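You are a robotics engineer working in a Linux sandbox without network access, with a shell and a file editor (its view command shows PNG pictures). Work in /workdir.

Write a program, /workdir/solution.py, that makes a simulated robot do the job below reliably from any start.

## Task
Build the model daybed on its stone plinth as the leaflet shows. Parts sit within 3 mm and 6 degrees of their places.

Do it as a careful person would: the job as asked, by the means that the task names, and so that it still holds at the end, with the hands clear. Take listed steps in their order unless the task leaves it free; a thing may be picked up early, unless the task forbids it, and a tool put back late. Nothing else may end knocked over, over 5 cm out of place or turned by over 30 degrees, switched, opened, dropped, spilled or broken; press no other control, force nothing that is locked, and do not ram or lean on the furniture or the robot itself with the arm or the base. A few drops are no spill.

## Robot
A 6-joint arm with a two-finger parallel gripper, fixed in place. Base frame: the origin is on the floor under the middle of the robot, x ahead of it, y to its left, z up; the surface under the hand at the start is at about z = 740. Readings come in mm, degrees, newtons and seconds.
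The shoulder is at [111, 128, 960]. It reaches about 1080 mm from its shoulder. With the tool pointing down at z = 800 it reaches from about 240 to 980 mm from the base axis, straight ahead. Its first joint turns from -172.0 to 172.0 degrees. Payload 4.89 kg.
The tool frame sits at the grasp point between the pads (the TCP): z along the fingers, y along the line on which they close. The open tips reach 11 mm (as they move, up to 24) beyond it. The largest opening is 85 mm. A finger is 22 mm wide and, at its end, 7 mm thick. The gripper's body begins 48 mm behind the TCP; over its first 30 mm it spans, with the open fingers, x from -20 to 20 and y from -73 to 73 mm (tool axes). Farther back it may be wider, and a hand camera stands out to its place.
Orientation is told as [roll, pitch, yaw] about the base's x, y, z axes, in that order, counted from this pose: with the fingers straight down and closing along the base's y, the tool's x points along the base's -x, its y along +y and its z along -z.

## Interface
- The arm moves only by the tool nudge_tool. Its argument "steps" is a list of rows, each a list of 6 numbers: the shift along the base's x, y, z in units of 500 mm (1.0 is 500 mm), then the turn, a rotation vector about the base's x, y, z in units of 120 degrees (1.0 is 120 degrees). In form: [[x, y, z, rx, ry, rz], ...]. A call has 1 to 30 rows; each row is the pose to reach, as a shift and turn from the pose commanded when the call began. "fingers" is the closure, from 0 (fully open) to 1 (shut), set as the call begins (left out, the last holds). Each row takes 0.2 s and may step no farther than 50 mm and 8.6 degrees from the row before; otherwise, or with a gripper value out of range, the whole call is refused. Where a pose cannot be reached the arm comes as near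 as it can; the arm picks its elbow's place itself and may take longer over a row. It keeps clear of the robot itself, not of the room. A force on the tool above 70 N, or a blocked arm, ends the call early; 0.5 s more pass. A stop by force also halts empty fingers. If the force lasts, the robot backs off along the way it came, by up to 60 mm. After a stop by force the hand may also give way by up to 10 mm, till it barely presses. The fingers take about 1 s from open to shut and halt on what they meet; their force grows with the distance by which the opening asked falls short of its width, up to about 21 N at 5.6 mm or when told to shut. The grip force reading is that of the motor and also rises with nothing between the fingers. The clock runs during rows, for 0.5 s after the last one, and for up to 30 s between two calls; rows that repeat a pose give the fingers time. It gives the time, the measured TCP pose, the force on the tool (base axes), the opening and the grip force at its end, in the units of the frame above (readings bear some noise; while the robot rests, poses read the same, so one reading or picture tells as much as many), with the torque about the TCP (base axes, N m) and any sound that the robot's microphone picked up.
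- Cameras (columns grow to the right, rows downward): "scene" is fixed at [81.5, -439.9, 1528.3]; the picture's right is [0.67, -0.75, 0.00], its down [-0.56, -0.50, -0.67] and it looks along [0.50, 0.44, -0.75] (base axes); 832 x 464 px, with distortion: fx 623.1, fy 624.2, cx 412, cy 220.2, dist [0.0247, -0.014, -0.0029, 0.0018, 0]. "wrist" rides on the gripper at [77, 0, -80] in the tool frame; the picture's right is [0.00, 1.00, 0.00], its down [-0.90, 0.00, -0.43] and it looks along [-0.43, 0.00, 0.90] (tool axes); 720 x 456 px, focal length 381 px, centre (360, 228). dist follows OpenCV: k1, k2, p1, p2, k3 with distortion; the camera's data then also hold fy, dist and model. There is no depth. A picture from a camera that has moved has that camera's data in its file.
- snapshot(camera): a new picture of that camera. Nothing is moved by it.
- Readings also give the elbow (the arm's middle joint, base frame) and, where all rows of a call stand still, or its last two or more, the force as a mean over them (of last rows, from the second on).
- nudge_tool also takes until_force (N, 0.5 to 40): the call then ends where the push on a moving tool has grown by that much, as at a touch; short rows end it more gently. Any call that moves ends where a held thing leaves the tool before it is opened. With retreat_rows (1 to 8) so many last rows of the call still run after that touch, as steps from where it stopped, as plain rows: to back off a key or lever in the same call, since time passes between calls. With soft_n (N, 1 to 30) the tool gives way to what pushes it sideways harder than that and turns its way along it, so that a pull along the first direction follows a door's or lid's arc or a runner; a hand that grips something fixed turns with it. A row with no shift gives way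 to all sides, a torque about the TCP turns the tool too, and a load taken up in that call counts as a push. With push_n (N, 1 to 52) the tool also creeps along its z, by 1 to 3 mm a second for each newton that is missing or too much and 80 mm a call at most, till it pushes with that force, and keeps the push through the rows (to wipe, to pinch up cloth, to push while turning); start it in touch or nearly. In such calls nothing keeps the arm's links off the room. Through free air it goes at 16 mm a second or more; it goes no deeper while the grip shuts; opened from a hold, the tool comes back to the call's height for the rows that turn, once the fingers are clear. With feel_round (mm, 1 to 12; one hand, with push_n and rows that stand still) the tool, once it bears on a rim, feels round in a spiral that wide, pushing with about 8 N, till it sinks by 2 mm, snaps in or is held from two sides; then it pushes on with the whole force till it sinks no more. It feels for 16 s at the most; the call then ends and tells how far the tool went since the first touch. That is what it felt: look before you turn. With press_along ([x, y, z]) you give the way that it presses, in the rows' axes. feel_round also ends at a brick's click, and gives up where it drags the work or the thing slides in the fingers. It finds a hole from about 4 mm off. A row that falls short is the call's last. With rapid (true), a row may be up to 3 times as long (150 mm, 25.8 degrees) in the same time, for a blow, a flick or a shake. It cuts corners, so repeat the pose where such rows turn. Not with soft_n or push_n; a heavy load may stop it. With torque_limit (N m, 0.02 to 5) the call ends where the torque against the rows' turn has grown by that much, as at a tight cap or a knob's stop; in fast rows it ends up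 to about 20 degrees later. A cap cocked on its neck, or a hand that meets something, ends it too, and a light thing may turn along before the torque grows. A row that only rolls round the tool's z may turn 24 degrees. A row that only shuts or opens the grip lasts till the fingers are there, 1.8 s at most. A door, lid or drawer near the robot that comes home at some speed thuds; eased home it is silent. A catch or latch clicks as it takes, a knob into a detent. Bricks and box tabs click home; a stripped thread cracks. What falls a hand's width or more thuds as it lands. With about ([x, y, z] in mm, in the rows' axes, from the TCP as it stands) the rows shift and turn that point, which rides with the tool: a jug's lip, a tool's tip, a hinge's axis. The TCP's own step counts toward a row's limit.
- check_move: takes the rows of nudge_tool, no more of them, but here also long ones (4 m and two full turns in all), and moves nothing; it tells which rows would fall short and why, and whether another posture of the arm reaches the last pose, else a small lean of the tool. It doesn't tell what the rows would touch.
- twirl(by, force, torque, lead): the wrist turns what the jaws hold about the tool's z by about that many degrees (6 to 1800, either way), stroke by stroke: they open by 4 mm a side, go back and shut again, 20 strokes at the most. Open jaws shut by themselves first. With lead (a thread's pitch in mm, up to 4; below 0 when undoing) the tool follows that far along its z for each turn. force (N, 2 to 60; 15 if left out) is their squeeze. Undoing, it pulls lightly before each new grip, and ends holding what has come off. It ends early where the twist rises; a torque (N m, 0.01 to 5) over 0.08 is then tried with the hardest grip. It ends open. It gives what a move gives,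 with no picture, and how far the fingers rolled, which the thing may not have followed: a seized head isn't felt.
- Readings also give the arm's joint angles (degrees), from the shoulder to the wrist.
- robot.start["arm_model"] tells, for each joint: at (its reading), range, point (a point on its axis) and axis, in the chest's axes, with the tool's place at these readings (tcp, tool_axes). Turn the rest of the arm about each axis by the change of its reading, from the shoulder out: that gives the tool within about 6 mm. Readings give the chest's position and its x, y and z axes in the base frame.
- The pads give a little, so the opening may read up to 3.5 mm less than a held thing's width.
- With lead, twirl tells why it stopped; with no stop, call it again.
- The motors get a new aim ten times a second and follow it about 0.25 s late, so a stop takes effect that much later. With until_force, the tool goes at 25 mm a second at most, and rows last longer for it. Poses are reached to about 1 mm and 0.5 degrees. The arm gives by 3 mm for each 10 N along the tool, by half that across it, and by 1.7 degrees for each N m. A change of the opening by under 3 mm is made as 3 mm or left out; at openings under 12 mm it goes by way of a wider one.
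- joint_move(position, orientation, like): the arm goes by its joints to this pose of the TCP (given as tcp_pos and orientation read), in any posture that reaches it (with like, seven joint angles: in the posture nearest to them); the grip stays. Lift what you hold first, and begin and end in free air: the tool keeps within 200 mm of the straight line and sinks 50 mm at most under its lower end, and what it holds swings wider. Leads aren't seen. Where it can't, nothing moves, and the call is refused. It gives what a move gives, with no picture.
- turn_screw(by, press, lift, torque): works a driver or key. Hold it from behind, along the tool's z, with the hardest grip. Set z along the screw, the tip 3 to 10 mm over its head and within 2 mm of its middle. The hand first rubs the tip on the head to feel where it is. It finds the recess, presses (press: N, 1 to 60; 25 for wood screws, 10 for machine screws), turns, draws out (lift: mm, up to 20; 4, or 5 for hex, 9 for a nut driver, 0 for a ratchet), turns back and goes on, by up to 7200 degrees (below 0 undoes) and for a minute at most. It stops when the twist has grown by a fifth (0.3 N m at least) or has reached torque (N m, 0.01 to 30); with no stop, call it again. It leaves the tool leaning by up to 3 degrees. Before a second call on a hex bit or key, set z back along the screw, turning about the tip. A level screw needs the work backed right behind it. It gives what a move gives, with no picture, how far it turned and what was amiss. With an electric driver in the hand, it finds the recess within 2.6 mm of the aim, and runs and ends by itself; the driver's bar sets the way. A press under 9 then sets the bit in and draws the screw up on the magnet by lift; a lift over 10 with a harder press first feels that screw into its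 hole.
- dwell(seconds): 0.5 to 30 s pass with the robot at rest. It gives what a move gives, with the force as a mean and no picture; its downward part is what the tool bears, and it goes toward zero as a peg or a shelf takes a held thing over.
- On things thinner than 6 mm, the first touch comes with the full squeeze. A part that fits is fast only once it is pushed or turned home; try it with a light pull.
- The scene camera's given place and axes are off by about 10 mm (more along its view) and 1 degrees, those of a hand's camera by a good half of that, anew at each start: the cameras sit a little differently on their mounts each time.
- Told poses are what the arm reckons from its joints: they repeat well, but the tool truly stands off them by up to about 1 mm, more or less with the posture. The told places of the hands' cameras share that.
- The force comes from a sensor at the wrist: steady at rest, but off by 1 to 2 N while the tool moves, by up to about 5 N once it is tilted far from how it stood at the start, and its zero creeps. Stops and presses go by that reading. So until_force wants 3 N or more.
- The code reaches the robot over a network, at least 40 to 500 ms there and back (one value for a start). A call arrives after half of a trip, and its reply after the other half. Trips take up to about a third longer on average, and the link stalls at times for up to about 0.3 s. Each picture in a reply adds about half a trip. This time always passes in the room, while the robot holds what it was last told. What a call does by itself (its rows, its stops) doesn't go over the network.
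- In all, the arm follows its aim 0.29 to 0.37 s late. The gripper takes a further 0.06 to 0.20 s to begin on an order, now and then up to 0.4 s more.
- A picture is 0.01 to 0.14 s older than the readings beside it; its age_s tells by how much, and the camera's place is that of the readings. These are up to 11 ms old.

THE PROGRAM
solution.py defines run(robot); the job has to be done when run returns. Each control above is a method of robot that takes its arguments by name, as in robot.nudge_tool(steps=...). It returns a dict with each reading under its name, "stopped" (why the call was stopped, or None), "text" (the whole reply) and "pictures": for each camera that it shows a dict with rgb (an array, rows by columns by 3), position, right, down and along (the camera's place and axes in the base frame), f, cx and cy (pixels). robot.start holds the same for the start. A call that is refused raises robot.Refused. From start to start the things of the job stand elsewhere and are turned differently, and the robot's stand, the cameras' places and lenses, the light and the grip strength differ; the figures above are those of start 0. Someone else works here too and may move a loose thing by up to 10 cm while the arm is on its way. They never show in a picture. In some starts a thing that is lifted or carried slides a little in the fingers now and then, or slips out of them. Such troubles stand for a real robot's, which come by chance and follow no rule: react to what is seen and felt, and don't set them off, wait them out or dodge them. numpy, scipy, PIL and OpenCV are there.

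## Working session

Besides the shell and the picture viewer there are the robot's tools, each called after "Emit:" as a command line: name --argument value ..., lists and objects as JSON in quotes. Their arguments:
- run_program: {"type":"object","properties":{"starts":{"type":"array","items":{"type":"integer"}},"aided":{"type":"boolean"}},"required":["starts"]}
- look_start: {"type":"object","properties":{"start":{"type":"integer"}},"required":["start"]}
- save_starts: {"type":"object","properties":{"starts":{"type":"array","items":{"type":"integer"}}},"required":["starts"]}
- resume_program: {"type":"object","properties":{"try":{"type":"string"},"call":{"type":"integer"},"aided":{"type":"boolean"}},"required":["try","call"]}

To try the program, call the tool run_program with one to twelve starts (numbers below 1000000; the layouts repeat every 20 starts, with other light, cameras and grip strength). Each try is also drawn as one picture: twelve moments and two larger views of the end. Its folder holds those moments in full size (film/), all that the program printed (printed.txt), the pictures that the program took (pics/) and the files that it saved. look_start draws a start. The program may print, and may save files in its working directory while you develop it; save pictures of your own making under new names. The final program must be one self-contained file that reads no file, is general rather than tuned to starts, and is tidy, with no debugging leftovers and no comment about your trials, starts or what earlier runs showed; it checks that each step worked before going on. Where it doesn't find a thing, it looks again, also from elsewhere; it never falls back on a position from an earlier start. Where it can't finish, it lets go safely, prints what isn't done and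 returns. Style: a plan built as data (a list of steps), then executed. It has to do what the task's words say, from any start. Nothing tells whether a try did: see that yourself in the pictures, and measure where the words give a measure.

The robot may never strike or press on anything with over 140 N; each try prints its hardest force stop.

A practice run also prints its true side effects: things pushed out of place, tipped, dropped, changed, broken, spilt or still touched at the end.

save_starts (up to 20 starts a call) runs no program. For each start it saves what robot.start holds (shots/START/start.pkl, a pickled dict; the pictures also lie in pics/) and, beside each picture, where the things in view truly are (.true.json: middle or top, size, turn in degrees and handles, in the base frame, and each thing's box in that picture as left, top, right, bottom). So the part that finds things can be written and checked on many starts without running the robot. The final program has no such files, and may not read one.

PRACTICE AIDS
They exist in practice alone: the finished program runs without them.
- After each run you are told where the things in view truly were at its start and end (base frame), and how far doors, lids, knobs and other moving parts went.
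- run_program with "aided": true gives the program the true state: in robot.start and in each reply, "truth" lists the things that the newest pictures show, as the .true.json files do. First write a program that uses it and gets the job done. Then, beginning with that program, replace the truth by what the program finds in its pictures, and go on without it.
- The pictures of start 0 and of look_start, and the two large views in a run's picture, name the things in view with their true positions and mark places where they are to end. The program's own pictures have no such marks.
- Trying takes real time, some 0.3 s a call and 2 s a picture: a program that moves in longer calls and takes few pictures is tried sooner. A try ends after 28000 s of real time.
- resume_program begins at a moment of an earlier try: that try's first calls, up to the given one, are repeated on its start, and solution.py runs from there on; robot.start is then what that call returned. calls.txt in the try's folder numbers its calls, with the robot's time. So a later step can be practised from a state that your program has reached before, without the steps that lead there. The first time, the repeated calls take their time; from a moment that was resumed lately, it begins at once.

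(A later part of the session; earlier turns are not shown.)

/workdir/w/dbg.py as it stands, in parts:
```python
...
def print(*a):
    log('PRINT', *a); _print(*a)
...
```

View /workdir/runs/067_start230/film.png

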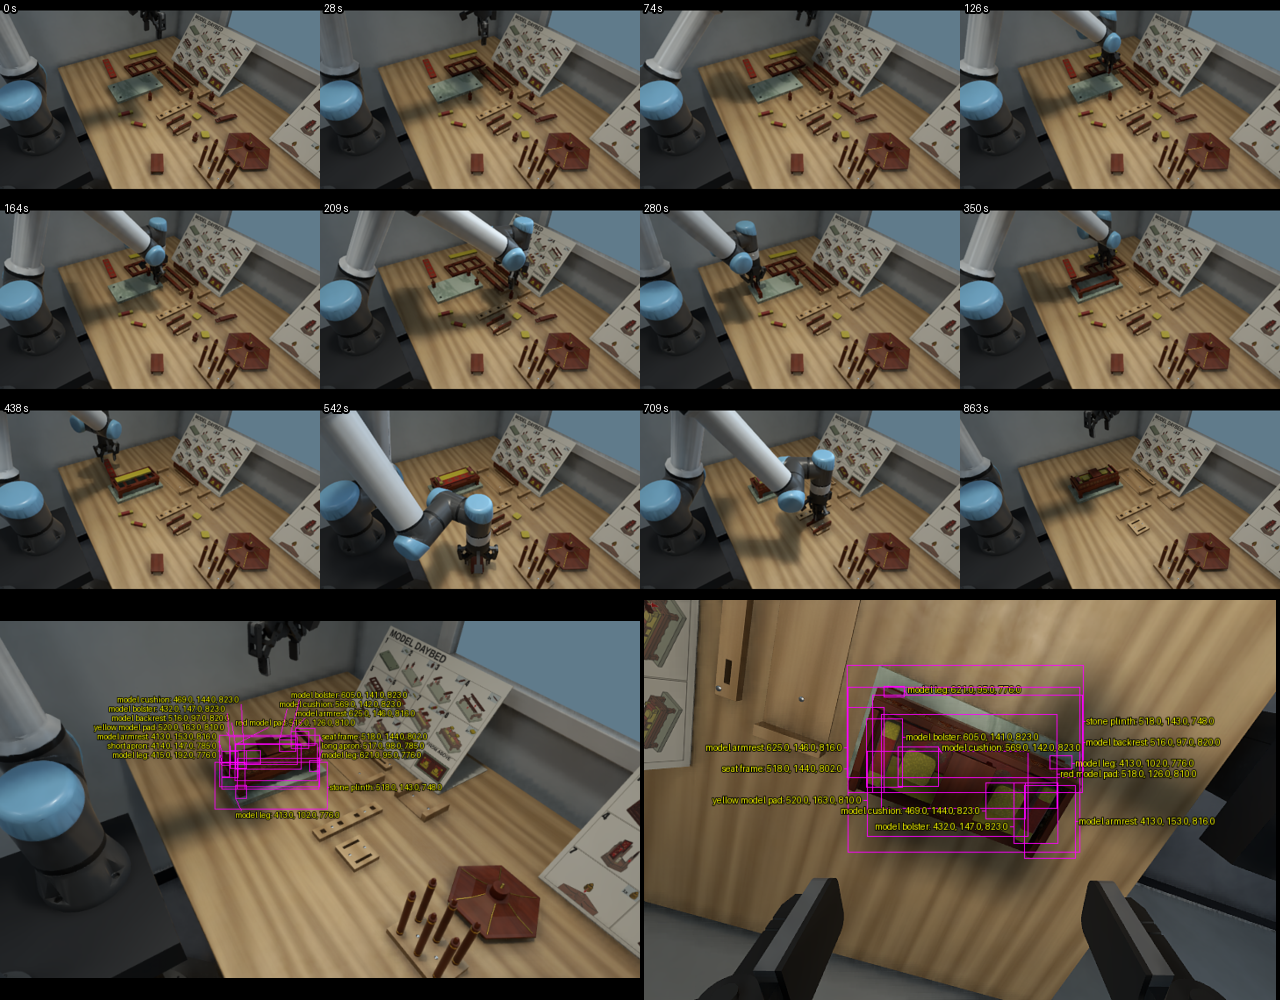

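```bash
cd /workdir && cat > w/ends067.txt <<'EOF'
222 stone plinth middle [578.0, 191.0, 748.0], turned -89.0 degrees; model leg middle [536.0, 85.0, 776.0], turned 92.0 degrees; model leg middle [530.0, 293.0, 776.0], turned -89.0 degrees; model leg middle [626.0, 87.0, 776.0], turned -179.0 degrees; long apron middle [533.0, 189.0, 785.0], turned 91.0 degrees; short apron middle [581.0, 86.0, 785.0], turned -179.0 degrees; long apron middle [624.0, 191.0, 785.0], turned -89.0 degrees; seat frame middle [578.0, 190.0, 802.0], turned -89.0 degrees; yellow model pad middle [559.0, 189.0, 810.0], turned -89.0 degrees; red model pad middle [596.0, 190.0, 810.0], turned -89.0 degrees; model backrest middle [625.0, 191.0, 820.0], turned -89.0 degrees; model armrest middle [571.0, 296.0, 816.0], turned 2.0 degrees; model armrest middle [575.0, 84.0, 816.0], turned 1.0 degrees; model bolster middle [580.0, 104.0, 823.0], turned -88.0 degrees; model cushion middle [577.0, 240.0, 823.0], turned 1.0 degrees; model bolster middle [575.0, 276.0, 823.0], turned 91.0 degrees
223 stone plinth middle [626.0, 186.0, 748.0], turned -92.0 degrees; model leg middle [669.0, 80.0, 776.0], turned -2.0 degrees; model leg middle [585.0, 291.0, 776.0], turned -1.0 degrees; model leg middle [579.0, 83.0, 776.0], turned -92.0 degrees; long apron middle [672.0, 184.0, 785.0], turned 88.0 degrees; short apron middle [624.0, 81.0, 785.0], turned 178.0 degrees; long apron middle [582.0, 186.0, 785.0], turned 88.0 degrees; seat frame middle [627.0, 186.0, 802.0], turned -92.0 degrees; yellow model pad middle [607.0, 187.0, 810.0], turned 88.0 degrees; red model pad middle [646.0, 186.0, 810.0], turned -92.0 degrees; model backrest middle [674.0, 185.0, 820.0], turned 88.0 degrees; model armrest middle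 [619.0, 81.0, 816.0], turned -1.0 degrees; model armrest middle [625.0, 292.0, 816.0], turned -2.0 degrees; model bolster middle [629.0, 272.0, 823.0], turned -91.0 degrees; model cushion middle [625.0, 136.0, 823.0], turned 89.0 degrees; model bolster middle [624.0, 100.0, 823.0], turned 89.0 degrees
224 stone plinth middle [576.0, 97.0, 748.0], turned -91.0 degrees; model leg middle [533.0, 202.0, 776.0], turned 89.0 degrees; model leg middle [529.0, -6.0, 776.0], turned 179.0 degrees; model leg middle [619.0, -8.0, 776.0], turned 179.0 degrees; short apron middle [574.0, -8.0, 785.0], turned -1.0 degrees; long apron middle [622.0, 96.0, 785.0], turned 89.0 degrees; seat frame middle [576.0, 97.0, 802.0], turned -91.0 degrees; yellow model pad middle [557.0, 98.0, 810.0], turned 89.0 degrees; red model pad middle [594.0, 97.0, 810.0], turned 89.0 degrees; model backrest middle [623.0, 96.0, 820.0], turned -91.0 degrees; model armrest middle [568.0, -8.0, 816.0], turned -1.0 degrees; model armrest middle [573.0, 203.0, 816.0], turned -1.0 degrees; model bolster middle [574.0, 12.0, 823.0], turned -91.0 degrees; model cushion middle [576.0, 47.0, 823.0], turned 179.0 degrees; model bolster middle [578.0, 184.0, 823.0], turned -91.0 degrees; model cushion middle [577.0, 148.0, 823.0], turned 179.0 degrees
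225 stone plinth middle [681.0, -12.0, 748.0], turned -90.0 degrees; model leg middle [636.0, 92.0, 776.0], turned -180.0 degrees; model leg middle [637.0, -116.0, 776.0], turned 90.0 degrees; model leg middle [727.0, -115.0, 776.0], turned -90.0 degrees; short apron middle [682.0, -116.0, 785.0], turned -180.0 degrees; seat frame middle [681.0, -11.0, 802.0], turned -90.0 degrees; yellow model pad middle [662.0, -11.0, 810.0], turned -89.0 degrees; red model pad middle [700.0, -11.0, 810.0], turned 91.0 degrees; model backrest middle [729.0, -11.0, 820.0], turned 90.0 degrees; model armrest middle [675.0, 95.0, 816.0], turned 0.0 degrees; model armrest middle [677.0, -117.0, 816.0], turned 0.0 degrees; model bolster middle [681.0, 74.0, 823.0], turned -90.0 degrees; model cushion middle [683.0, -61.0, 823.0], turned -90.0 degrees; model bolster middle [682.0, -97.0, 823.0], turned 91.0 degrees; model cushion middle [681.0, 38.0, 823.0], turned 1.0 degrees; model table middle [682.0, -11.0, 828.0], turned 91.0 degrees
226 stone plinth middle [675.0, 146.0, 748.0], turned -92.0 degrees; model leg middle [717.0, 41.0, 776.0], turned 178.0 degrees; model leg middle [627.0, 43.0, 776.0], turned 88.0 degrees; model leg middle [632.0, 251.0, 776.0], turned -92.0 degrees; long apron middle [629.0, 147.0, 785.0], turned 88.0 degrees; short apron middle [671.0, 42.0, 785.0], turned -2.0 degrees; long apron middle [720.0, 145.0, 785.0], turned -92.0 degrees; seat frame middle [674.0, 146.0, 802.0], turned -92.0 degrees; yellow model pad middle [655.0, 147.0, 810.0], turned 88.0 degrees; red model pad middle [693.0, 145.0, 810.0], turned -92.0 degrees; model backrest middle [722.0, 145.0, 820.0], turned -92.0 degrees; model armrest middle [666.0, 40.0, 816.0], turned -2.0 degrees;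 model armrest middle [672.0, 252.0, 816.0], turned -2.0 degrees; model bolster middle [677.0, 232.0, 823.0], turned -92.0 degrees; model cushion middle [672.0, 96.0, 823.0], turned -2.0 degrees; model bolster middle [672.0, 60.0, 823.0], turned -92.0 degrees
227 stone plinth middle [508.0, -461.0, 748.0], turned -135.0 degrees; model leg middle [402.0, -503.0, 776.0], turned 45.0 degrees; model leg middle [466.0, -567.0, 776.0], turned -45.0 degrees; model leg middle [549.0, -356.0, 776.0], turned 135.0 degrees; short apron middle [433.0, -535.0, 785.0], turned -45.0 degrees; seat frame middle [507.0, -461.0, 802.0], turned -135.0 degrees; yellow model pad middle [493.0, -447.0, 810.0], turned 45.0 degrees; red model pad middle [520.0, -474.0, 810.0], turned -135.0 degrees; model backrest middle [541.0, -494.0, 820.0], turned 45.0 degrees; model armrest middle [429.0, -533.0, 816.0], turned -45.0 degrees; model armrest middle [578.0, -382.0, 816.0], turned -45.0 degrees; model bolster middle [446.0, -521.0, 823.0], turned 45.0 degrees; model cushion middle [542.0, -425.0, 823.0], turned 45.0 degrees; model bolster middle [568.0, -400.0, 823.0], turned 45.0 degrees; model cushion middle [471.0, -496.0, 823.0], turned 135.0 degrees; model table middle [507.0, -461.0, 828.0], turned -135.0 degrees
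228 stone plinth middle [525.0, 137.0, 748.0], turned 130.0 degrees; model leg middle [626.0, 85.0, 776.0], turned 130.0 degrees; model leg middle [557.0, 28.0, 776.0], turned 40.0 degrees; model leg middle [424.0, 188.0, 776.0], turned -51.0 degrees; short apron middle [591.0, 56.0, 785.0], turned -141.0 degrees; long apron middle [490.0, 108.0, 785.0], turned -50.0 degrees; seat frame middle [526.0, 137.0, 802.0], turned 130.0 degrees; yellow model pad middle [541.0, 149.0, 810.0], turned -50.0 degrees; red model pad middle [512.0, 125.0, 810.0], turned -50.0 degrees; model backrest middle [489.0, 107.0, 820.0], turned -50.0 degrees; model armrest middle [597.0, 58.0, 816.0], turned -141.0 degrees; model armrest middle [462.0, 222.0, 816.0], turned -140.0 degrees; model bolster middle [470.0, 203.0, 823.0], turned -50.0 degrees; model cushion middle [493.0, 176.0, 823.0], turned -141.0 degrees; model bolster middle [580.0, 70.0, 823.0], turned 130.0 degrees; model cushion middle [557.0, 99.0, 823.0], turned -50.0 degrees
229 stone plinth middle [685.0, 33.0, 748.0], turned -90.0 degrees; model leg middle [730.0, -71.0, 776.0], turned 180.0 degrees; model leg middle [640.0, 137.0, 776.0], turned -90.0 degrees; model leg middle [640.0, -71.0, 776.0], turned -90.0 degrees; long apron middle [640.0, 32.0, 785.0], turned 90.0 degrees; short apron middle [685.0, -72.0, 785.0], turned 0.0 degrees; seat frame middle [685.0, 33.0, 802.0], turned -90.0 degrees; yellow model pad middle [665.0, 32.0, 810.0], turned -90.0 degrees; red model pad middle [703.0, 33.0, 810.0], turned 90.0 degrees; model backrest middle [732.0, 33.0, 820.0], turned -90.0 degrees; model armrest middle [680.0, -73.0, 816.0], turned 0.0 degrees; model armrest middle [679.0, 139.0, 816.0], turned 0.0 degrees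; model bolster middle [685.0, -53.0, 823.0], turned -90.0 degrees; model cushion middle [685.0, 83.0, 823.0], turned 0.0 degrees; model bolster middle [685.0, 119.0, 823.0], turned -90.0 degrees; model cushion middle [684.0, -18.0, 823.0], turned 91.0 degrees
230 stone plinth middle [518.0, 143.0, 748.0], turned 178.0 degrees; model leg middle [415.0, 192.0, 776.0], turned -91.0 degrees; model leg middle [413.0, 102.0, 776.0], turned 89.0 degrees; model leg middle [621.0, 95.0, 776.0], turned -92.0 degrees; short apron middle [414.0, 147.0, 785.0], turned -92.0 degrees; long apron middle [517.0, 98.0, 785.0], turned -2.0 degrees; seat frame middle [518.0, 144.0, 802.0], turned 178.0 degrees; yellow model pad middle [520.0, 163.0, 810.0], turned -2.0 degrees; red model pad middle [518.0, 126.0, 810.0], turned -2.0 degrees; model backrest middle [516.0, 97.0, 820.0], turned -2.0 degrees; model armrest middle [625.0, 146.0, 816.0], turned -92.0 degrees; model armrest middle [413.0, 153.0, 816.0], turned -91.0 degrees; model bolster middle [432.0, 147.0, 823.0], turned 178.0 degrees; model cushion middle [569.0, 142.0, 823.0], turned -95.0 degrees; model bolster middle [605.0, 141.0, 823.0], turned -2.0 degrees; model cushion middle [469.0, 144.0, 823.0], turned -3.0 degrees
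231 stone plinth middle [663.0, 35.0, 748.0], turned 17.0 degrees; model leg middle [776.0, 22.0, 776.0], turned 107.0 degrees; model leg middle [577.0, -38.0, 776.0], turned -73.0 degrees; model leg middle [551.0, 49.0, 776.0], turned 17.0 degrees; short apron middle [563.0, 5.0, 785.0], turned -73.0 degrees; long apron middle [676.0, -8.0, 785.0], turned 17.0 degrees; short apron middle [763.0, 65.0, 785.0], turned 107.0 degrees; seat frame middle [664.0, 35.0, 802.0], turned 17.0 degrees; yellow model pad middle [670.0, 17.0, 810.0], turned 17.0 degrees; red model pad middle [659.0, 52.0, 810.0], turned 17.0 degrees; model backrest middle [651.0, 80.0, 820.0], turned -163.0 degrees; model armrest middle [767.0, 61.0, 816.0], turned 107.0 degrees; model armrest middle [564.0, -1.0, 816.0], turned 107.0 degrees; model bolster middle [581.0, 10.0, 823.0], turned 17.0 degrees; model cushion middle [713.0, 50.0, 823.0], turned -73.0 degrees; model bolster middle [747.0, 60.0, 823.0], turned -163.0 degrees
EOF
cat > w/ends.py <<'EOF'
import re,sys,numpy as np
PL={'model leg':([(a*104,b*45) for a in(1,-1) for b in(1,-1)],776,90,0),
'short apron':([(104,0),(-104,0)],785,180,90),'long apron':([(0,45),(0,-45)],785,180,0),
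'seat frame':([(0,0)],802,360,0),'yellow model pad':([(0,-19)],810,180,0),'red model pad':([(0,19)],810,180,0),
'model backrest':([(0,47)],820,180,0),'model armrest':([(106,-5),(-106,-5)],816,360,90),
'model bolster':([(86,0),(-86,0)],823,180,0),'model cushion':([(50,0),(-50,0)],823,90,0),'model table':([(0,0)],828,180,0)}
for l in open(sys.argv[1]):
    n,l=l.split(' ',1)
    it=[(m[1].strip(),np.array(eval(m[2])),float(m[3])) for m in re.finditer(r'([a-z ]+) middle (\[.*?\]), turned (\S+) deg',l)]
    _,p0,a0=it[0]; c,s=np.cos(np.radians(a0)),np.sin(np.radians(a0))
    out=[]
    for k,p,a in it[1:]:
        d=p-p0; q=np.array([c*d[0]+s*d[1],-s*d[0]+c*d[1]]); pts,z,sym,off=PL[k]
        e=min(np.linalg.norm([*(q-np.array(t)),p[2]-z]) for t in pts); da=(a-a0-off+sym/2)%sym-sym/2
        out.append((e,abs(da),k))
    w=max(out); t=max(out,key=lambda x:x[1])
    print(n,len(out),'worst %.1f mm (%s); worst turn %.0f (%s)'%(w[0],w[2],t[1],t[2]))
EOF
python3 w/ends.py w/ends067.txt
```

```text
222 15 worst 1.8 mm (model bolster); worst turn 1 (model leg)
223 15 worst 1.9 mm (short apron); worst turn 1 (model leg)
224 15 worst 1.5 mm (model armrest); worst turn 0 (model leg)
225 15 worst 2.2 mm (model cushion); worst turn 1 (yellow model pad)
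226 15 worst 1.7 mm (model leg); worst turn 0 (model leg)
227 15 worst 1.7 mm (model cushion); worst turn 0 (model leg)
228 15 worst 1.6 mm (short apron); worst turn 1 (model leg)
229 15 worst 1.4 mm (model cushion); worst turn 1 (model cushion)
230 15 worst 2.1 mm (red model pad); worst turn 3 (model cushion)
231 15 worst 2.2 mm (model cushion); worst turn 0 (model leg)
```

```bash
cd /workdir && ls runs/067_start222/film | tail -4; for n in 222 223 224 225 226 227 228 229 230 231; do ls runs/067_start$n/pics/*wrist.png | tail -1; done; cat w/pm.py
```

```text
08_567s.png
09_790s.png
10_927s.png
11_1082s.png
runs/067_start222/pics/544_wrist.png
runs/067_start223/pics/506_wrist.png
runs/067_start224/pics/563_wrist.png
runs/067_start225/pics/583_wrist.png
runs/067_start226/pics/602_wrist.png
runs/067_start227/pics/580_wrist.png
runs/067_start228/pics/589_wrist.png
runs/067_start229/pics/550_wrist.png
runs/067_start230/pics/577_wrist.png
runs/067_start231/pics/537_wrist.png
# pm.py RUN cols scale n..: montage of raw wrist pictures by their index
import sys,glob,os,cv2,numpy as np
d='/workdir/runs/'+sys.argv[1]; cols=int(sys.argv[2]); k=float(sys.argv[3])
pics=sorted(glob.glob(d+'/pics/*_wrist.png'),key=lambda p:int(os.path.basename(p).split('_')[0]))
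calls=[l.split() for l in open(d+'/calls.txt')]; snaps=[c for c in calls if c[-1]=='snapshot']
off=len(pics)-len(snaps); ims=[]
for n in map(int,sys.argv[4:]):
    im=cv2.imread(pics[n-1+off]); im=(255*(im/255.)**.7).astype(np.uint8); im=cv2.resize(im,None,fx=k,fy=k,interpolation=cv2.INTER_AREA if k<1 else cv2.INTER_CUBIC)
    cv2.putText(im,f'#{n} c{snaps[n-1][0]} {snaps[n-1][1]}s',(4,16),0,.5,(0,255,255),1); ims.append(im)
while len(ims)%cols: ims.append(ims[0]*0)
cv2.imwrite('/workdir/w/a.png',np.vstack([np.hstack(ims[i:i+cols]) for i in range(0,len(ims),cols)]))
```

```bash
cd /workdir && python3 - <<'EOF'
import cv2,numpy as np,glob,os
ims=[]
for n in range(222,232):
    im=cv2.imread(f'runs/067_start{n}/film.png')[600:1000,644:1276]
    pics=sorted(glob.glob(f'runs/067_start{n}/pics/*_wrist.png'),key=lambda p:int(os.path.basename(p).split('_')[0]))
    im=cv2.imread(pics[-1]); im=(255*(im/255.)**.65).astype(np.uint8)
    im=im[20:400,110:610]
    cv2.putText(im,str(n),(4,18),0,.6,(0,255,255),2); ims.append(im)
while len(ims)%4: ims.append(ims[0]*0)
cv2.imwrite('w/a.png',np.vstack([np.hstack(ims[i:i+4]) for i in range(0,len(ims),4)]))
EOF
```

```text
(no output)
```

View /workdir/w/a.png

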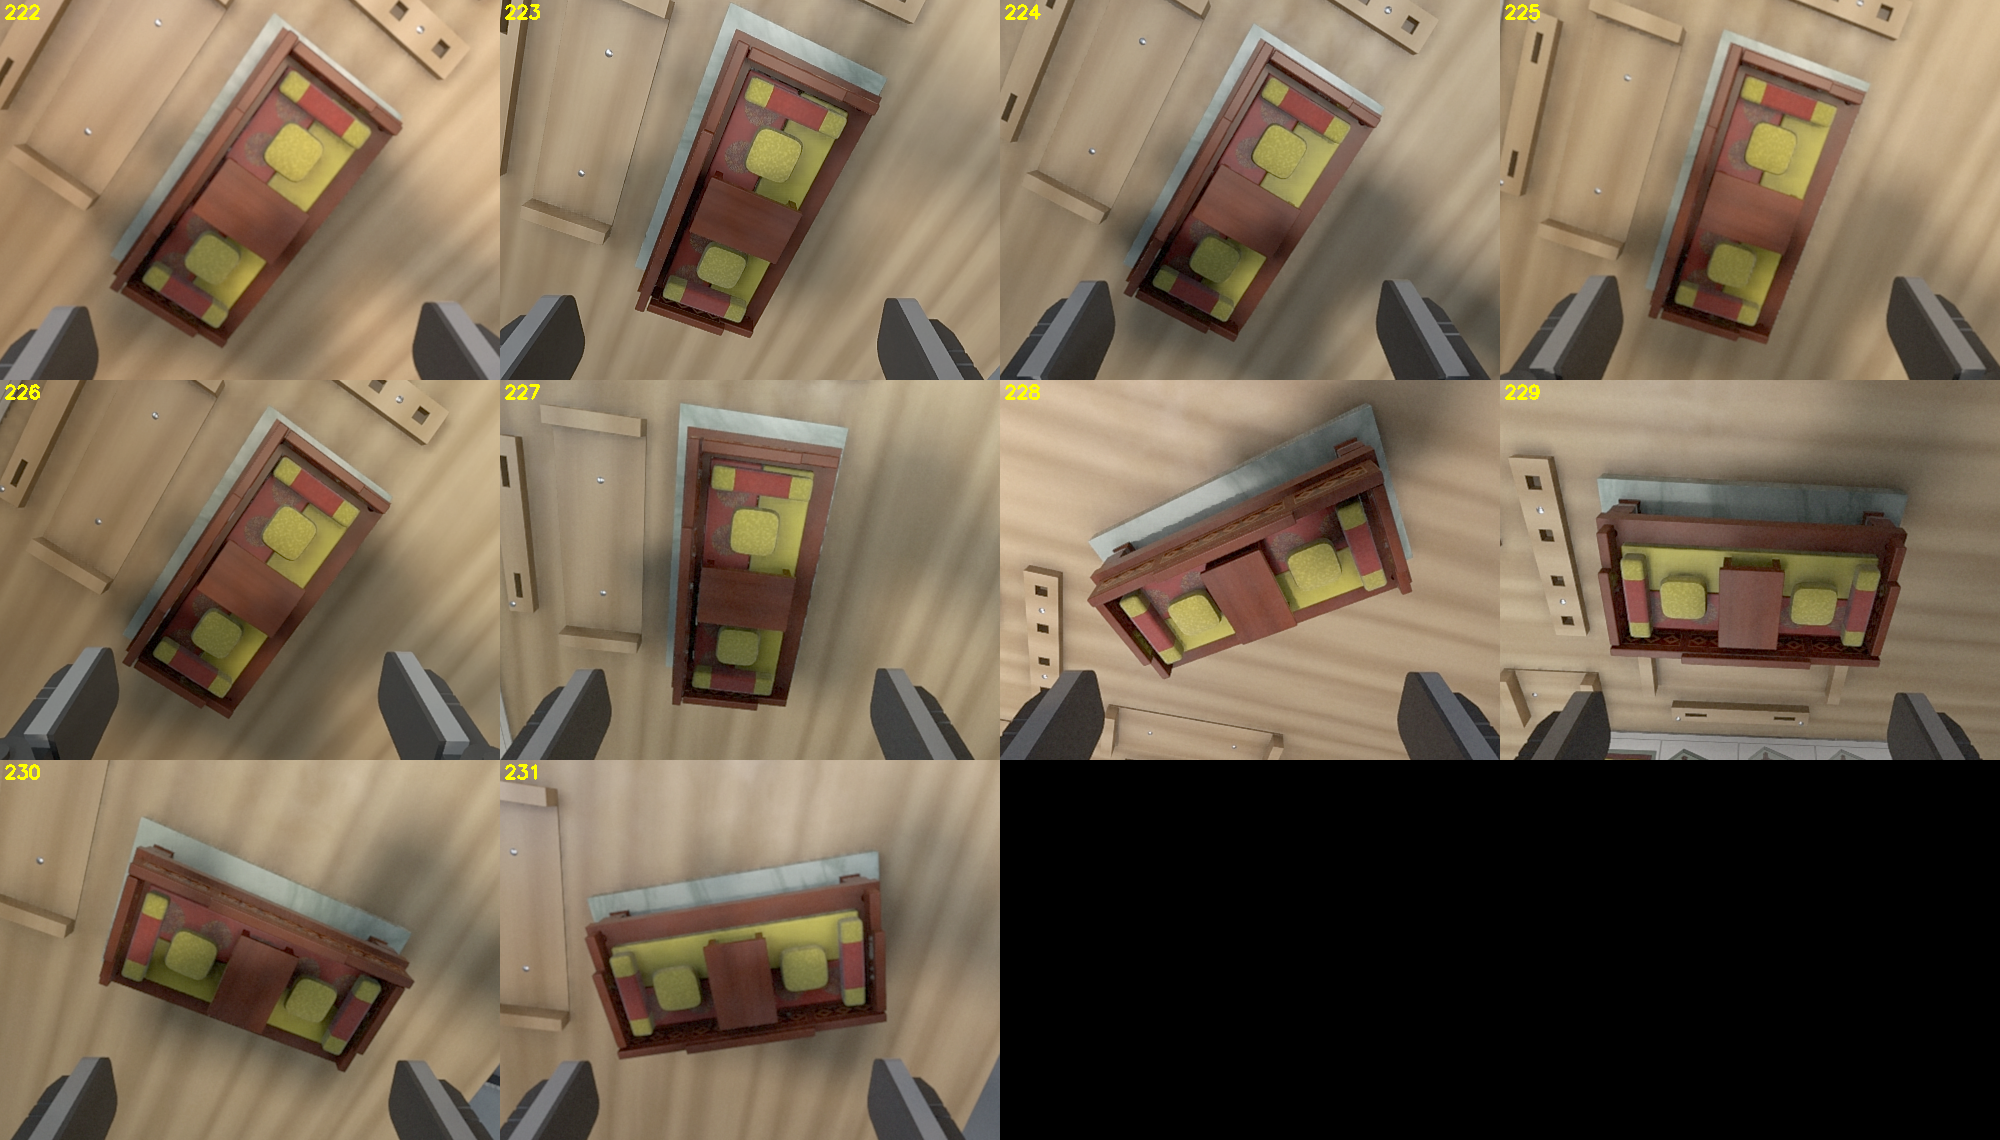

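Emit:
run_program --starts '[232,233,234,235,236,237,238,239,240,241]'

```text
start 232: the program ran to its end; ended at 964 s after 498 calls; force stops 0; side effects: none; picture: runs/068_start232/film.png
truly, at the start (base frame, mm): stone plinth middle [646.0, 180.0, 748.0], turned -91.0 degrees; model leg middle [771.0, -88.0, 770.0], turned 142.0 degrees; model leg middle [518.0, 201.0, 770.0], turned 101.0 degrees; model leg middle [857.0, 40.0, 770.0], turned -105.0 degrees; model leg middle [801.0, -208.0, 770.0], turned 168.0 degrees; short apron middle [958.0, -109.0, 751.0], turned 95.0 degrees; long apron middle [750.0, 183.0, 756.0], turned -90.0 degrees; short apron middle [865.0, -42.0, 761.0], turned -90.0 degrees; long apron middle [800.0, 183.0, 756.0], turned -90.0 degrees; seat frame middle [661.0, 404.0, 746.0], turned -1.0 degrees; yellow model pad middle [741.0, 526.0, 746.0], turned 176.0 degrees; red model pad middle [437.0, 469.0, 746.0], turned -40.0 degrees; model backrest middle [855.0, 183.0, 764.0], turned -90.0 degrees; model armrest middle [605.0, -66.0, 760.0], turned 0.0 degrees; model armrest middle [605.0, -112.0, 760.0], turned 0.0 degrees; model bolster middle [440.0, -128.0, 747.0], turned 176.0 degrees
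truly, at the end (base frame, mm): stone plinth middle [646.0, 180.0, 748.0], turned -91.0 degrees; model leg middle [602.0, 284.0, 776.0], turned 179.0 degrees; model leg middle [690.0, 75.0, 776.0], turned 179.0 degrees; model leg middle [600.0, 76.0, 776.0], turned -1.0 degrees; short apron middle [645.0, 75.0, 785.0], turned 180.0 degrees; long apron middle [691.0, 179.0, 785.0], turned 89.0 degrees; long apron middle [600.0, 179.0, 785.0], turned 90.0 degrees; seat frame middle [646.0, 179.0, 802.0], turned -90.0 degrees; yellow model pad middle [627.0, 179.0, 810.0], turned 89.0 degrees; red model pad middle [665.0, 180.0, 810.0], turned 90.0 degrees; model backrest middle [693.0, 179.0, 820.0], turned 89.0 degrees; model armrest middle [642.0, 286.0, 816.0], turned -1.0 degrees; model armrest middle [640.0, 73.0, 816.0], turned 0.0 degrees; model bolster middle [645.0, 93.0, 823.0], turned -90.0 degrees; model cushion middle [646.0, 229.0, 823.0], turned 89.0 degrees; model bolster middle [646.0, 266.0, 823.0], turned 89.0 degrees
Trying again: the seat frame does not sit in the fingers as it should

start 233: the program ran to its end; ended at 966 s after 509 calls; force stops 0; side effects: none; picture: runs/068_start233/film.png
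truly, at the start (base frame, mm): stone plinth middle [440.0, -386.0, 748.0], turned -2.0 degrees; model leg middle [373.0, -818.0, 770.0], turned 132.0 degrees; model leg middle [466.0, -715.0, 749.0], turned -146.0 degrees; model leg middle [175.0, -543.0, 770.0], turned 13.0 degrees; model leg middle [253.0, -450.0, 770.0], turned -70.0 degrees; short apron middle [347.0, -735.0, 751.0], turned -141.0 degrees; long apron middle [589.0, -542.0, 756.0], turned -135.0 degrees; short apron middle [511.0, -783.0, 761.0], turned -135.0 degrees; long apron middle [624.0, -578.0, 756.0], turned -135.0 degrees; seat frame middle [690.0, -324.0, 746.0], turned -41.0 degrees; yellow model pad middle [737.0, -218.0, 746.0], turned -47.0 degrees; red model pad middle [855.0, -249.0, 746.0], turned -48.0 degrees; model backrest middle [663.0, -617.0, 764.0], turned -135.0 degrees; model armrest middle [310.0, -616.0, 760.0], turned -45.0 degrees; model armrest middle [278.0, -648.0, 760.0], turned -45.0 degrees; model bolster middle [537.0, -887.0, 747.0], turned -162.0 degrees
truly, at the end (base frame, mm): stone plinth middle [440.0, -386.0, 748.0], turned -2.0 degrees; model leg middle [543.0, -435.0, 776.0], turned -93.0 degrees; model leg middle [338.0, -337.0, 776.0], turned 178.0 degrees; model leg middle [335.0, -427.0, 776.0], turned -2.0 degrees; short apron middle [336.0, -383.0, 785.0], turned 88.0 degrees; seat frame middle [440.0, -386.0, 802.0], turned -2.0 degrees; yellow model pad middle [440.0, -406.0, 810.0], turned -2.0 degrees; red model pad middle [440.0, -368.0, 810.0], turned -2.0 degrees; model backrest middle [441.0, -340.0, 820.0], turned -2.0 degrees; model armrest middle [546.0, -395.0, 816.0], turned 88.0 degrees; model armrest middle [334.0,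 -388.0, 816.0], turned 88.0 degrees; model bolster middle [526.0, -390.0, 823.0], turned 178.0 degrees; model cushion middle [489.0, -388.0, 823.0], turned -93.0 degrees; model bolster middle [354.0, -384.0, 823.0], turned 178.0 degrees; model cushion middle [390.0, -384.0, 823.0], turned -92.0 degrees; model table middle [440.0, -385.0, 828.0], turned -2.0 degrees

start 234: the program ran to its end; ended at 900 s after 462 calls; force stops 0; side effects: none; picture: runs/068_start234/film.png
truly, at the start (base frame, mm): stone plinth middle [633.0, 52.0, 748.0], turned -90.0 degrees; model leg middle [926.0, -234.0, 770.0], turned 118.0 degrees; model leg middle [650.0, -109.0, 770.0], turned 4.0 degrees; model leg middle [417.0, -38.0, 770.0], turned 29.0 degrees; model leg middle [694.0, -333.0, 770.0], turned 172.0 degrees; short apron middle [815.0, -192.0, 761.0], turned -90.0 degrees; long apron middle [836.0, 273.0, 751.0], turned -106.0 degrees; short apron middle [912.0, -284.0, 751.0], turned -165.0 degrees; long apron middle [800.0, 33.0, 756.0], turned -90.0 degrees; seat frame middle [644.0, 258.0, 746.0], turned 0.0 degrees; yellow model pad middle [661.0, 374.0, 746.0], turned -1.0 degrees; red model pad middle [612.0, 438.0, 746.0], turned 3.0 degrees; model backrest middle [855.0, 33.0, 764.0], turned -90.0 degrees; model armrest middle [605.0, -216.0, 760.0], turned 0.0 degrees; model armrest middle [605.0, -262.0, 760.0], turned 0.0 degrees; model bolster middle [702.0, -233.0, 747.0], turned -131.0 degrees
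truly, at the end (base frame, mm): stone plinth middle [633.0, 52.0, 748.0], turned -90.0 degrees; model leg middle [679.0, -52.0, 776.0], turned -179.0 degrees; model leg middle [587.0, 156.0, 776.0], turned 1.0 degrees; model leg middle [589.0, -52.0, 776.0], turned 90.0 degrees; long apron middle [679.0, 53.0, 785.0], turned -90.0 degrees; short apron middle [634.0, -52.0, 785.0], turned -179.0 degrees; seat frame middle [633.0, 53.0, 802.0], turned -90.0 degrees; yellow model pad middle [613.0, 52.0, 810.0], turned -89.0 degrees; red model pad middle [651.0, 53.0, 810.0], turned 90.0 degrees; model backrest middle [680.0, 53.0, 820.0], turned -89.0 degrees; model armrest middle [629.0, -53.0, 816.0], turned 0.0 degrees; model armrest middle [627.0, 158.0, 816.0], turned 0.0 degrees; model bolster middle [634.0, -33.0, 823.0], turned -89.0 degrees; model cushion middle [633.0, 2.0, 823.0], turned -180.0 degrees; model bolster middle [632.0, 138.0, 823.0], turned -90.0 degrees; model cushion middle [632.0, 103.0, 823.0], turned 90.0 degrees

start 235: the program ran to its end; ended at 855 s after 474 calls; force stops 0; side effects: none; picture: runs/068_start235/film.png
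truly, at the start (base frame, mm): stone plinth middle [612.0, 182.0, 748.0], turned -175.0 degrees; model leg middle [570.0, 326.0, 770.0], turned 172.0 degrees; model leg middle [708.0, 51.0, 770.0], turned -180.0 degrees; model leg middle [799.0, -116.0, 770.0], turned 47.0 degrees; model leg middle [827.0, -76.0, 770.0], turned 110.0 degrees; short apron middle [865.0, -42.0, 761.0], turned -90.0 degrees; long apron middle [800.0, 183.0, 756.0], turned -90.0 degrees; short apron middle [915.0, -42.0, 761.0], turned -90.0 degrees; long apron middle [850.0, 183.0, 756.0], turned -90.0 degrees; seat frame middle [722.0, 378.0, 746.0], turned 5.0 degrees; yellow model pad middle [681.0, 525.0, 746.0], turned 2.0 degrees; model backrest middle [905.0, 183.0, 764.0], turned -90.0 degrees; model armrest middle [655.0, -66.0, 760.0], turned 0.0 degrees; model armrest middle [655.0, -112.0, 760.0], turned 0.0 degrees; model bolster middle [514.0, 39.0, 747.0], turned 7.0 degrees; model cushion middle [581.0, -184.0, 747.0], turned 71.0 degrees
truly, at the end (base frame, mm): stone plinth middle [612.0, 182.0, 748.0], turned -175.0 degrees; model leg middle [504.0, 218.0, 776.0], turned -175.0 degrees; model leg middle [720.0, 147.0, 776.0], turned -175.0 degrees; model leg middle [512.0, 128.0, 776.0], turned 95.0 degrees; short apron middle [508.0, 173.0, 785.0], turned -85.0 degrees; long apron middle [616.0, 137.0, 785.0], turned 5.0 degrees; seat frame middle [612.0, 183.0, 802.0], turned -175.0 degrees; yellow model pad middle [611.0, 202.0, 810.0], turned 5.0 degrees; red model pad middle [614.0, 164.0, 810.0], turned 5.0 degrees; model backrest middle [616.0, 136.0, 820.0], turned -175.0 degrees; model armrest middle [717.0, 197.0, 816.0], turned -85.0 degrees;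 model armrest middle [506.0, 178.0, 816.0], turned -85.0 degrees; model bolster middle [526.0, 174.0, 823.0], turned -174.0 degrees; model cushion middle [662.0, 187.0, 823.0], turned -175.0 degrees; model bolster middle [697.0, 190.0, 823.0], turned 5.0 degrees; model cushion middle [562.0, 179.0, 823.0], turned 95.0 degrees

start 236: the program ran to its end; ended at 932 s after 548 calls; force stops 0; side effects: none; picture: runs/068_start236/film.png
truly, at the start (base frame, mm): stone plinth middle [572.0, 163.0, 748.0], turned -92.0 degrees; model leg middle [412.0, -49.0, 770.0], turned 130.0 degrees; model leg middle [419.0, -181.0, 770.0], turned 111.0 degrees; model leg middle [721.0, -65.0, 770.0], turned -44.0 degrees; model leg middle [441.0, 220.0, 770.0], turned 39.0 degrees; short apron middle [939.0, -98.0, 751.0], turned 3.0 degrees; long apron middle [700.0, 183.0, 756.0], turned -90.0 degrees; short apron middle [814.0, -183.0, 751.0], turned 18.0 degrees; long apron middle [750.0, 183.0, 756.0], turned -90.0 degrees; seat frame middle [509.0, 454.0, 746.0], turned 170.0 degrees; yellow model pad middle [796.0, 492.0, 746.0], turned 177.0 degrees; red model pad middle [631.0, 583.0, 746.0], turned -1.0 degrees; model backrest middle [805.0, 183.0, 764.0], turned -90.0 degrees; model armrest middle [555.0, -66.0, 760.0], turned 0.0 degrees; model armrest middle [555.0, -112.0, 760.0], turned 0.0 degrees; model bolster middle [664.0, -115.0, 747.0], turned 85.0 degrees
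truly, at the end (base frame, mm): stone plinth middle [572.0, 163.0, 748.0], turned -92.0 degrees; model leg middle [531.0, 269.0, 776.0], turned -3.0 degrees; model leg middle [523.0, 61.0, 776.0], turned 88.0 degrees; model leg middle [613.0, 58.0, 776.0], turned 88.0 degrees; short apron middle [568.0, 59.0, 785.0], turned 178.0 degrees; long apron middle [618.0, 162.0, 785.0], turned 88.0 degrees; seat frame middle [571.0, 163.0, 802.0], turned -92.0 degrees; yellow model pad middle [552.0, 164.0, 810.0], turned -92.0 degrees; red model pad middle [590.0, 162.0, 810.0], turned 88.0 degrees; model backrest middle [618.0, 161.0, 820.0], turned -92.0 degrees; model armrest middle [562.0, 57.0, 816.0], turned -3.0 degrees; model armrest middle [571.0, 269.0, 816.0], turned -2.0 degrees; model bolster middle [575.0, 249.0, 823.0], turned 87.0 degrees; model cushion middle [569.0, 113.0, 823.0], turned -2.0 degrees; model bolster middle [568.0, 77.0, 823.0], turned -92.0 degrees; model cushion middle [573.0, 213.0, 823.0], turned 88.0 degrees

start 237: the program ran to its end; ended at 972 s after 489 calls; force stops 0; side effects: none; picture: runs/068_start237/film.png
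truly, at the start (base frame, mm): stone plinth middle [733.0, 27.0, 748.0], turned -88.0 degrees; model leg middle [868.0, -151.0, 770.0], turned 19.0 degrees; model leg middle [599.0, 65.0, 770.0], turned 21.0 degrees; model leg middle [819.0, -256.0, 770.0], turned -97.0 degrees; model leg middle [801.0, -208.0, 770.0], turned 77.0 degrees; short apron middle [807.0, -323.0, 751.0], turned -38.0 degrees; long apron middle [850.0, 33.0, 756.0], turned -90.0 degrees; short apron middle [930.0, -319.0, 751.0], turned 127.0 degrees; long apron middle [900.0, 33.0, 756.0], turned -90.0 degrees; seat frame middle [715.0, 249.0, 746.0], turned -7.0 degrees; yellow model pad middle [742.0, 367.0, 746.0], turned -179.0 degrees; red model pad middle [694.0, 439.0, 746.0], turned 7.0 degrees; model backrest middle [955.0, 33.0, 764.0], turned -90.0 degrees; model armrest middle [705.0, -216.0, 760.0], turned 0.0 degrees; model armrest middle [705.0, -262.0, 760.0], turned 0.0 degrees; model bolster middle [614.0, -48.0, 747.0], turned -177.0 degrees
truly, at the end (base frame, mm): stone plinth middle [733.0, 27.0, 748.0], turned -88.0 degrees; model leg middle [685.0, 130.0, 776.0], turned -178.0 degrees; model leg middle [691.0, -78.0, 776.0], turned 2.0 degrees; model leg middle [781.0, -75.0, 776.0], turned -178.0 degrees; long apron middle [687.0, 27.0, 785.0], turned 92.0 degrees; short apron middle [736.0, -77.0, 785.0], turned -178.0 degrees; seat frame middle [732.0, 28.0, 802.0], turned -88.0 degrees; yellow model pad middle [713.0, 28.0, 810.0], turned -88.0 degrees; red model pad middle [751.0, 29.0, 810.0], turned 91.0 degrees; model backrest middle [779.0, 29.0, 820.0], turned -89.0 degrees; model armrest middle [725.0, 133.0, 816.0], turned 2.0 degrees; model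 armrest middle [730.0, -78.0, 816.0], turned 1.0 degrees; model bolster middle [735.0, -58.0, 823.0], turned -88.0 degrees; model cushion middle [731.0, 77.0, 823.0], turned -178.0 degrees; model bolster middle [730.0, 114.0, 823.0], turned 92.0 degrees; model cushion middle [734.0, -23.0, 823.0], turned 94.0 degrees

start 238: the program ran to its end; ended at 1117 s after 599 calls; force stops 0; side effects: none; picture: runs/068_start238/film.png
truly, at the start (base frame, mm): stone plinth middle [467.0, -364.0, 748.0], turned -64.0 degrees; model leg middle [312.0, -587.0, 764.0], turned -35.0 degrees; model leg middle [494.0, -801.0, 773.0], turned -30.0 degrees; model leg middle [297.0, -733.0, 770.0], turned 55.0 degrees; model leg middle [249.0, -503.0, 770.0], turned 32.0 degrees; short apron middle [476.0, -747.0, 761.0], turned -135.0 degrees; long apron middle [589.0, -542.0, 756.0], turned -135.0 degrees; short apron middle [183.0, -736.0, 751.0], turned -33.0 degrees; long apron middle [624.0, -578.0, 756.0], turned -135.0 degrees; seat frame middle [684.0, -320.0, 746.0], turned -43.0 degrees; yellow model pad middle [738.0, -217.0, 746.0], turned -46.0 degrees; red model pad middle [801.0, -178.0, 746.0], turned -43.0 degrees; model backrest middle [663.0, -617.0, 764.0], turned -135.0 degrees; model armrest middle [310.0, -616.0, 760.0], turned -45.0 degrees; model armrest middle [278.0, -648.0, 760.0], turned -45.0 degrees; model bolster middle [353.0, -803.0, 747.0], turned 72.0 degrees
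truly, at the end (base frame, mm): stone plinth middle [467.0, -365.0, 748.0], turned -64.0 degrees; model leg middle [471.0, -478.0, 776.0], turned -154.0 degrees; model leg middle [381.0, -291.0, 776.0], turned -154.0 degrees; long apron middle [425.0, -384.0, 785.0], turned -64.0 degrees; seat frame middle [467.0, -365.0, 802.0], turned -64.0 degrees; yellow model pad middle [450.0, -375.0, 810.0], turned -64.0 degrees; red model pad middle [484.0, -358.0, 810.0], turned -64.0 degrees; model backrest middle [509.0, -345.0, 820.0], turned -64.0 degrees; model armrest middle [416.0, -272.0, 816.0], turned 26.0 degrees; model armrest middle [508.0, -463.0, 816.0], turned 26.0 degrees; model bolster middle [429.0, -289.0, 823.0], turned -64.0 degrees; model cushion middle [446.0, -319.0, 823.0], turned -154.0 degrees; model bolster middle [503.0, -440.0, 823.0], turned -59.0 degrees; model cushion middle [488.0, -411.0, 823.0], turned -154.0 degrees; model table middle [467.0, -365.0, 828.0], turned -64.0 degrees
Trying again: the long apron is not in the fingers
Trying again: the arm was stopped on its way
Trying again: the cushion is not in the fingers
Trying again: the backrest is not in the fingers
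Trying again: the armrest is not in the fingers

start 239: the program ran to its end; ended at 788 s after 481 calls; force stops 0; side effects: none; picture: runs/068_start239/film.png
truly, at the start (base frame, mm): stone plinth middle [628.0, 36.0, 748.0], turned -90.0 degrees; model leg middle [524.0, 99.0, 770.0], turned 155.0 degrees; model leg middle [684.0, -232.0, 770.0], turned -123.0 degrees; model leg middle [508.0, -297.0, 770.0], turned 20.0 degrees; model leg middle [512.0, -83.0, 770.0], turned -43.0 degrees; short apron middle [682.0, -345.0, 751.0], turned -6.0 degrees; long apron middle [750.0, 33.0, 756.0], turned -90.0 degrees; short apron middle [865.0, -192.0, 761.0], turned -90.0 degrees; long apron middle [800.0, 33.0, 756.0], turned -90.0 degrees; seat frame middle [555.0, 303.0, 746.0], turned 176.0 degrees; yellow model pad middle [797.0, 285.0, 746.0], turned 116.0 degrees; red model pad middle [610.0, 428.0, 746.0], turned 11.0 degrees; model backrest middle [855.0, 33.0, 764.0], turned -90.0 degrees; model armrest middle [605.0, -216.0, 760.0], turned 0.0 degrees; model armrest middle [605.0, -262.0, 760.0], turned 0.0 degrees; model bolster middle [881.0, -324.0, 747.0], turned -112.0 degrees
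truly, at the end (base frame, mm): stone plinth middle [628.0, 35.0, 748.0], turned -90.0 degrees; model leg middle [583.0, 139.0, 776.0], turned 1.0 degrees; model leg middle [674.0, -69.0, 776.0], turned 0.0 degrees; model leg middle [584.0, -69.0, 776.0], turned -180.0 degrees; short apron middle [630.0, -69.0, 785.0], turned -180.0 degrees; seat frame middle [629.0, 35.0, 802.0], turned -89.0 degrees; yellow model pad middle [609.0, 34.0, 810.0], turned 91.0 degrees; red model pad middle [648.0, 35.0, 810.0], turned -89.0 degrees; model backrest middle [676.0, 35.0, 820.0], turned 90.0 degrees; model armrest middle [624.0, -71.0, 816.0], turned 0.0 degrees; model armrest middle [623.0, 141.0, 816.0], turned 0.0 degrees; model bolster middle [630.0, -52.0, 823.0], turned -89.0 degrees; model cushion middle [628.0, 85.0, 823.0], turned 90.0 degrees; model bolster middle [628.0, 120.0, 823.0], turned -89.0 degrees; model cushion middle [629.0, -16.0, 823.0], turned -179.0 degrees; model table middle [629.0, 35.0, 828.0], turned 90.0 degrees

start 240: the program ran to its end; ended at 1308 s after 748 calls; force stops 0; side effects: none; picture: runs/068_start240/film.png
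truly, at the start (base frame, mm): stone plinth middle [574.0, 81.0, 748.0], turned -91.0 degrees; model leg middle [697.0, -79.0, 770.0], turned 59.0 degrees; model leg middle [596.0, -344.0, 770.0], turned -73.0 degrees; model leg middle [818.0, -234.0, 770.0], turned -10.0 degrees; model leg middle [423.0, 185.0, 770.0], turned -143.0 degrees; short apron middle [561.0, -242.0, 751.0], turned -1.0 degrees; long apron middle [700.0, 83.0, 756.0], turned -90.0 degrees; short apron middle [815.0, -142.0, 761.0], turned -90.0 degrees; long apron middle [750.0, 83.0, 756.0], turned -90.0 degrees; seat frame middle [604.0, 306.0, 746.0], turned -5.0 degrees; yellow model pad middle [653.0, 414.0, 746.0], turned 3.0 degrees; red model pad middle [608.0, 499.0, 746.0], turned 1.0 degrees; model backrest middle [805.0, 83.0, 764.0], turned -90.0 degrees; model armrest middle [555.0, -166.0, 760.0], turned 0.0 degrees; model armrest middle [555.0, -212.0, 760.0], turned 0.0 degrees; model bolster middle [676.0, -182.0, 747.0], turned -48.0 degrees
truly, at the end (base frame, mm): stone plinth middle [574.0, 81.0, 748.0], turned -91.0 degrees; model leg middle [526.0, -23.0, 776.0], turned -1.0 degrees; model leg middle [616.0, -25.0, 776.0], turned -91.0 degrees; model leg middle [531.0, 185.0, 776.0], turned -1.0 degrees; short apron middle [571.0, -24.0, 785.0], turned 179.0 degrees; long apron middle [619.0, 79.0, 785.0], turned 89.0 degrees; long apron middle [529.0, 81.0, 785.0], turned 89.0 degrees; seat frame middle [574.0, 80.0, 802.0], turned -91.0 degrees; yellow model pad middle [554.0, 80.0, 810.0], turned -91.0 degrees; red model pad middle [593.0, 80.0, 810.0], turned 89.0 degrees; model backrest middle [621.0, 80.0, 820.0], turned 89.0 degrees; model armrest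 middle [567.0, -25.0, 816.0], turned -1.0 degrees; model armrest middle [571.0, 187.0, 816.0], turned -1.0 degrees; model bolster middle [572.0, -5.0, 823.0], turned -91.0 degrees; model cushion middle [573.0, 30.0, 823.0], turned 179.0 degrees; model bolster middle [575.0, 166.0, 823.0], turned -91.0 degrees
Trying again: the leg does not go in
Trying again: the seat frame does not sit in the fingers as it should
Trying again: the seat frame is not in the fingers
Trying again: the seat frame is not in the fingers
Trying again: the bolster is not in the fingers
Trying again: the backrest is not in the fingers
Trying again: the backrest is not in the fingers
Trying again: the backrest is not in the fingers

start 241: the program ran to its end; ended at 1038 s after 546 calls; force stops 0; side effects: none; picture: runs/068_start241/film.png
truly, at the start (base frame, mm): stone plinth middle [596.0, 139.0, 748.0], turned 26.0 degrees; model leg middle [559.0, 307.0, 770.0], turned -171.0 degrees; model leg middle [860.0, -20.0, 770.0], turned 58.0 degrees; model leg middle [696.0, -210.0, 770.0], turned -64.0 degrees; model leg middle [678.0, -153.0, 770.0], turned -178.0 degrees; short apron middle [916.0, -128.0, 756.0], turned -125.0 degrees; long apron middle [850.0, 183.0, 756.0], turned -90.0 degrees; short apron middle [1035.0, -144.0, 751.0], turned -68.0 degrees; long apron middle [900.0, 183.0, 756.0], turned -90.0 degrees; seat frame middle [805.0, 405.0, 746.0], turned 6.0 degrees; yellow model pad middle [847.0, 529.0, 746.0], turned 0.0 degrees; model backrest middle [955.0, 183.0, 764.0], turned -90.0 degrees; model armrest middle [705.0, -66.0, 760.0], turned 0.0 degrees; model armrest middle [705.0, -112.0, 760.0], turned 0.0 degrees; model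 bolster middle [934.0, -210.0, 747.0], turned -88.0 degrees; model cushion middle [792.0, -194.0, 747.0], turned -94.0 degrees
truly, at the end (base frame, mm): stone plinth middle [596.0, 139.0, 748.0], turned 26.0 degrees; model leg middle [483.0, 134.0, 776.0], turned -154.0 degrees; model leg middle [709.0, 144.0, 776.0], turned -65.0 degrees; model leg middle [522.0, 53.0, 776.0], turned 27.0 degrees; short apron middle [502.0, 94.0, 785.0], turned -64.0 degrees; long apron middle [615.0, 99.0, 785.0], turned 26.0 degrees; seat frame middle [597.0, 139.0, 802.0], turned 26.0 degrees; yellow model pad middle [606.0, 122.0, 810.0], turned 26.0 degrees; red model pad middle [589.0, 156.0, 810.0], turned 26.0 degrees; model backrest middle [576.0, 182.0, 820.0], turned -154.0 degrees; model armrest middle [694.0, 181.0, 816.0], turned 116.0 degrees; model armrest middle [504.0, 88.0, 816.0], turned 116.0 degrees; model bolster middle [674.0, 177.0, 823.0], turned 26.0 degrees; model cushion middle [551.0, 117.0, 823.0], turned -154.0 degrees; model bolster middle [520.0, 102.0, 823.0], turned -154.0 degrees; model cushion middle [641.0, 161.0, 823.0], turned -64.0 degrees
```

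```bash
cd /workdir && cp solution.py w/final_v10.py && rm -rf w/src_v10 && cp -r src w/src_v10; grep -nE "open\(|pickle|truth|imwrite|imread|DBG|debug|trial|earlier run|start [0-9]|time\.sleep|import " solution.py; grep -n "print(" solution.py; sed -n 1,60p solution.py
```

```text
7:import copy
8:import functools
9:import itertools
10:import operator
11:from collections import Counter
12:from dataclasses import dataclass, replace
14:import cv2
15:import numpy as np
16:from scipy import ndimage
17:from scipy.linalg import block_diag
18:from scipy.spatial import ConvexHull
19:from scipy.spatial.transform import Rotation
2425:                print('Trying again:', caught)
2588:        print(f'Giving up: {trouble}. Not put in:', ', '.join(step.name for step in self.room.open_steps(PLAN)))
"""Builds the model daybed on its plinth, step by step as the leaflet shows.

Every part has a solid model. The hand camera is calibrated on the plinth, the parts are found by
fitting their models to pictures, and each grip and path is checked against what stands around.
Lengths are in mm, angles in degrees, and a pose is a 4 x 4 matrix.
"""
import copy
import functools
import itertools
import operator
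from collections import Counter
from dataclasses import dataclass, replace

import cv2
import numpy as np
from scipy import ndimage
from scipy.linalg import block_diag
from scipy.spatial import ConvexHull
from scipy.spatial.transform import Rotation

TABLE = 740.0
X, Y, Z = np.eye(3)
DOWN = np.diag([-1.0, 1.0, -1.0])


# ---------------------------------------------------------------- poses

def unit(v):
    v = np.asarray(v, float)
    return v / np.maximum(np.linalg.norm(v, axis=-1, keepdims=True), 1e-12)


def turn(axis, degrees):
    return rotation(np.asarray(axis, float) * np.radians(degrees))


def rotation(vector):
    return cv2.Rodrigues(np.asarray(vector, float))[0]


def rotation_vector(R):
    return Rotation.from_matrix(R).as_rotvec()


def pose(p=(0, 0, 0), R=None):
    T = np.eye(4)
    T[:3, 3] = p
    if R is not None:
        T[:3, :3] = R
    return T


def inverse(T):
    return pose(-T[:3, :3].T @ T[:3, 3], T[:3, :3].T)


def carry(T, points):
    return points @ T[:3, :3].T + T[:3, 3]
```

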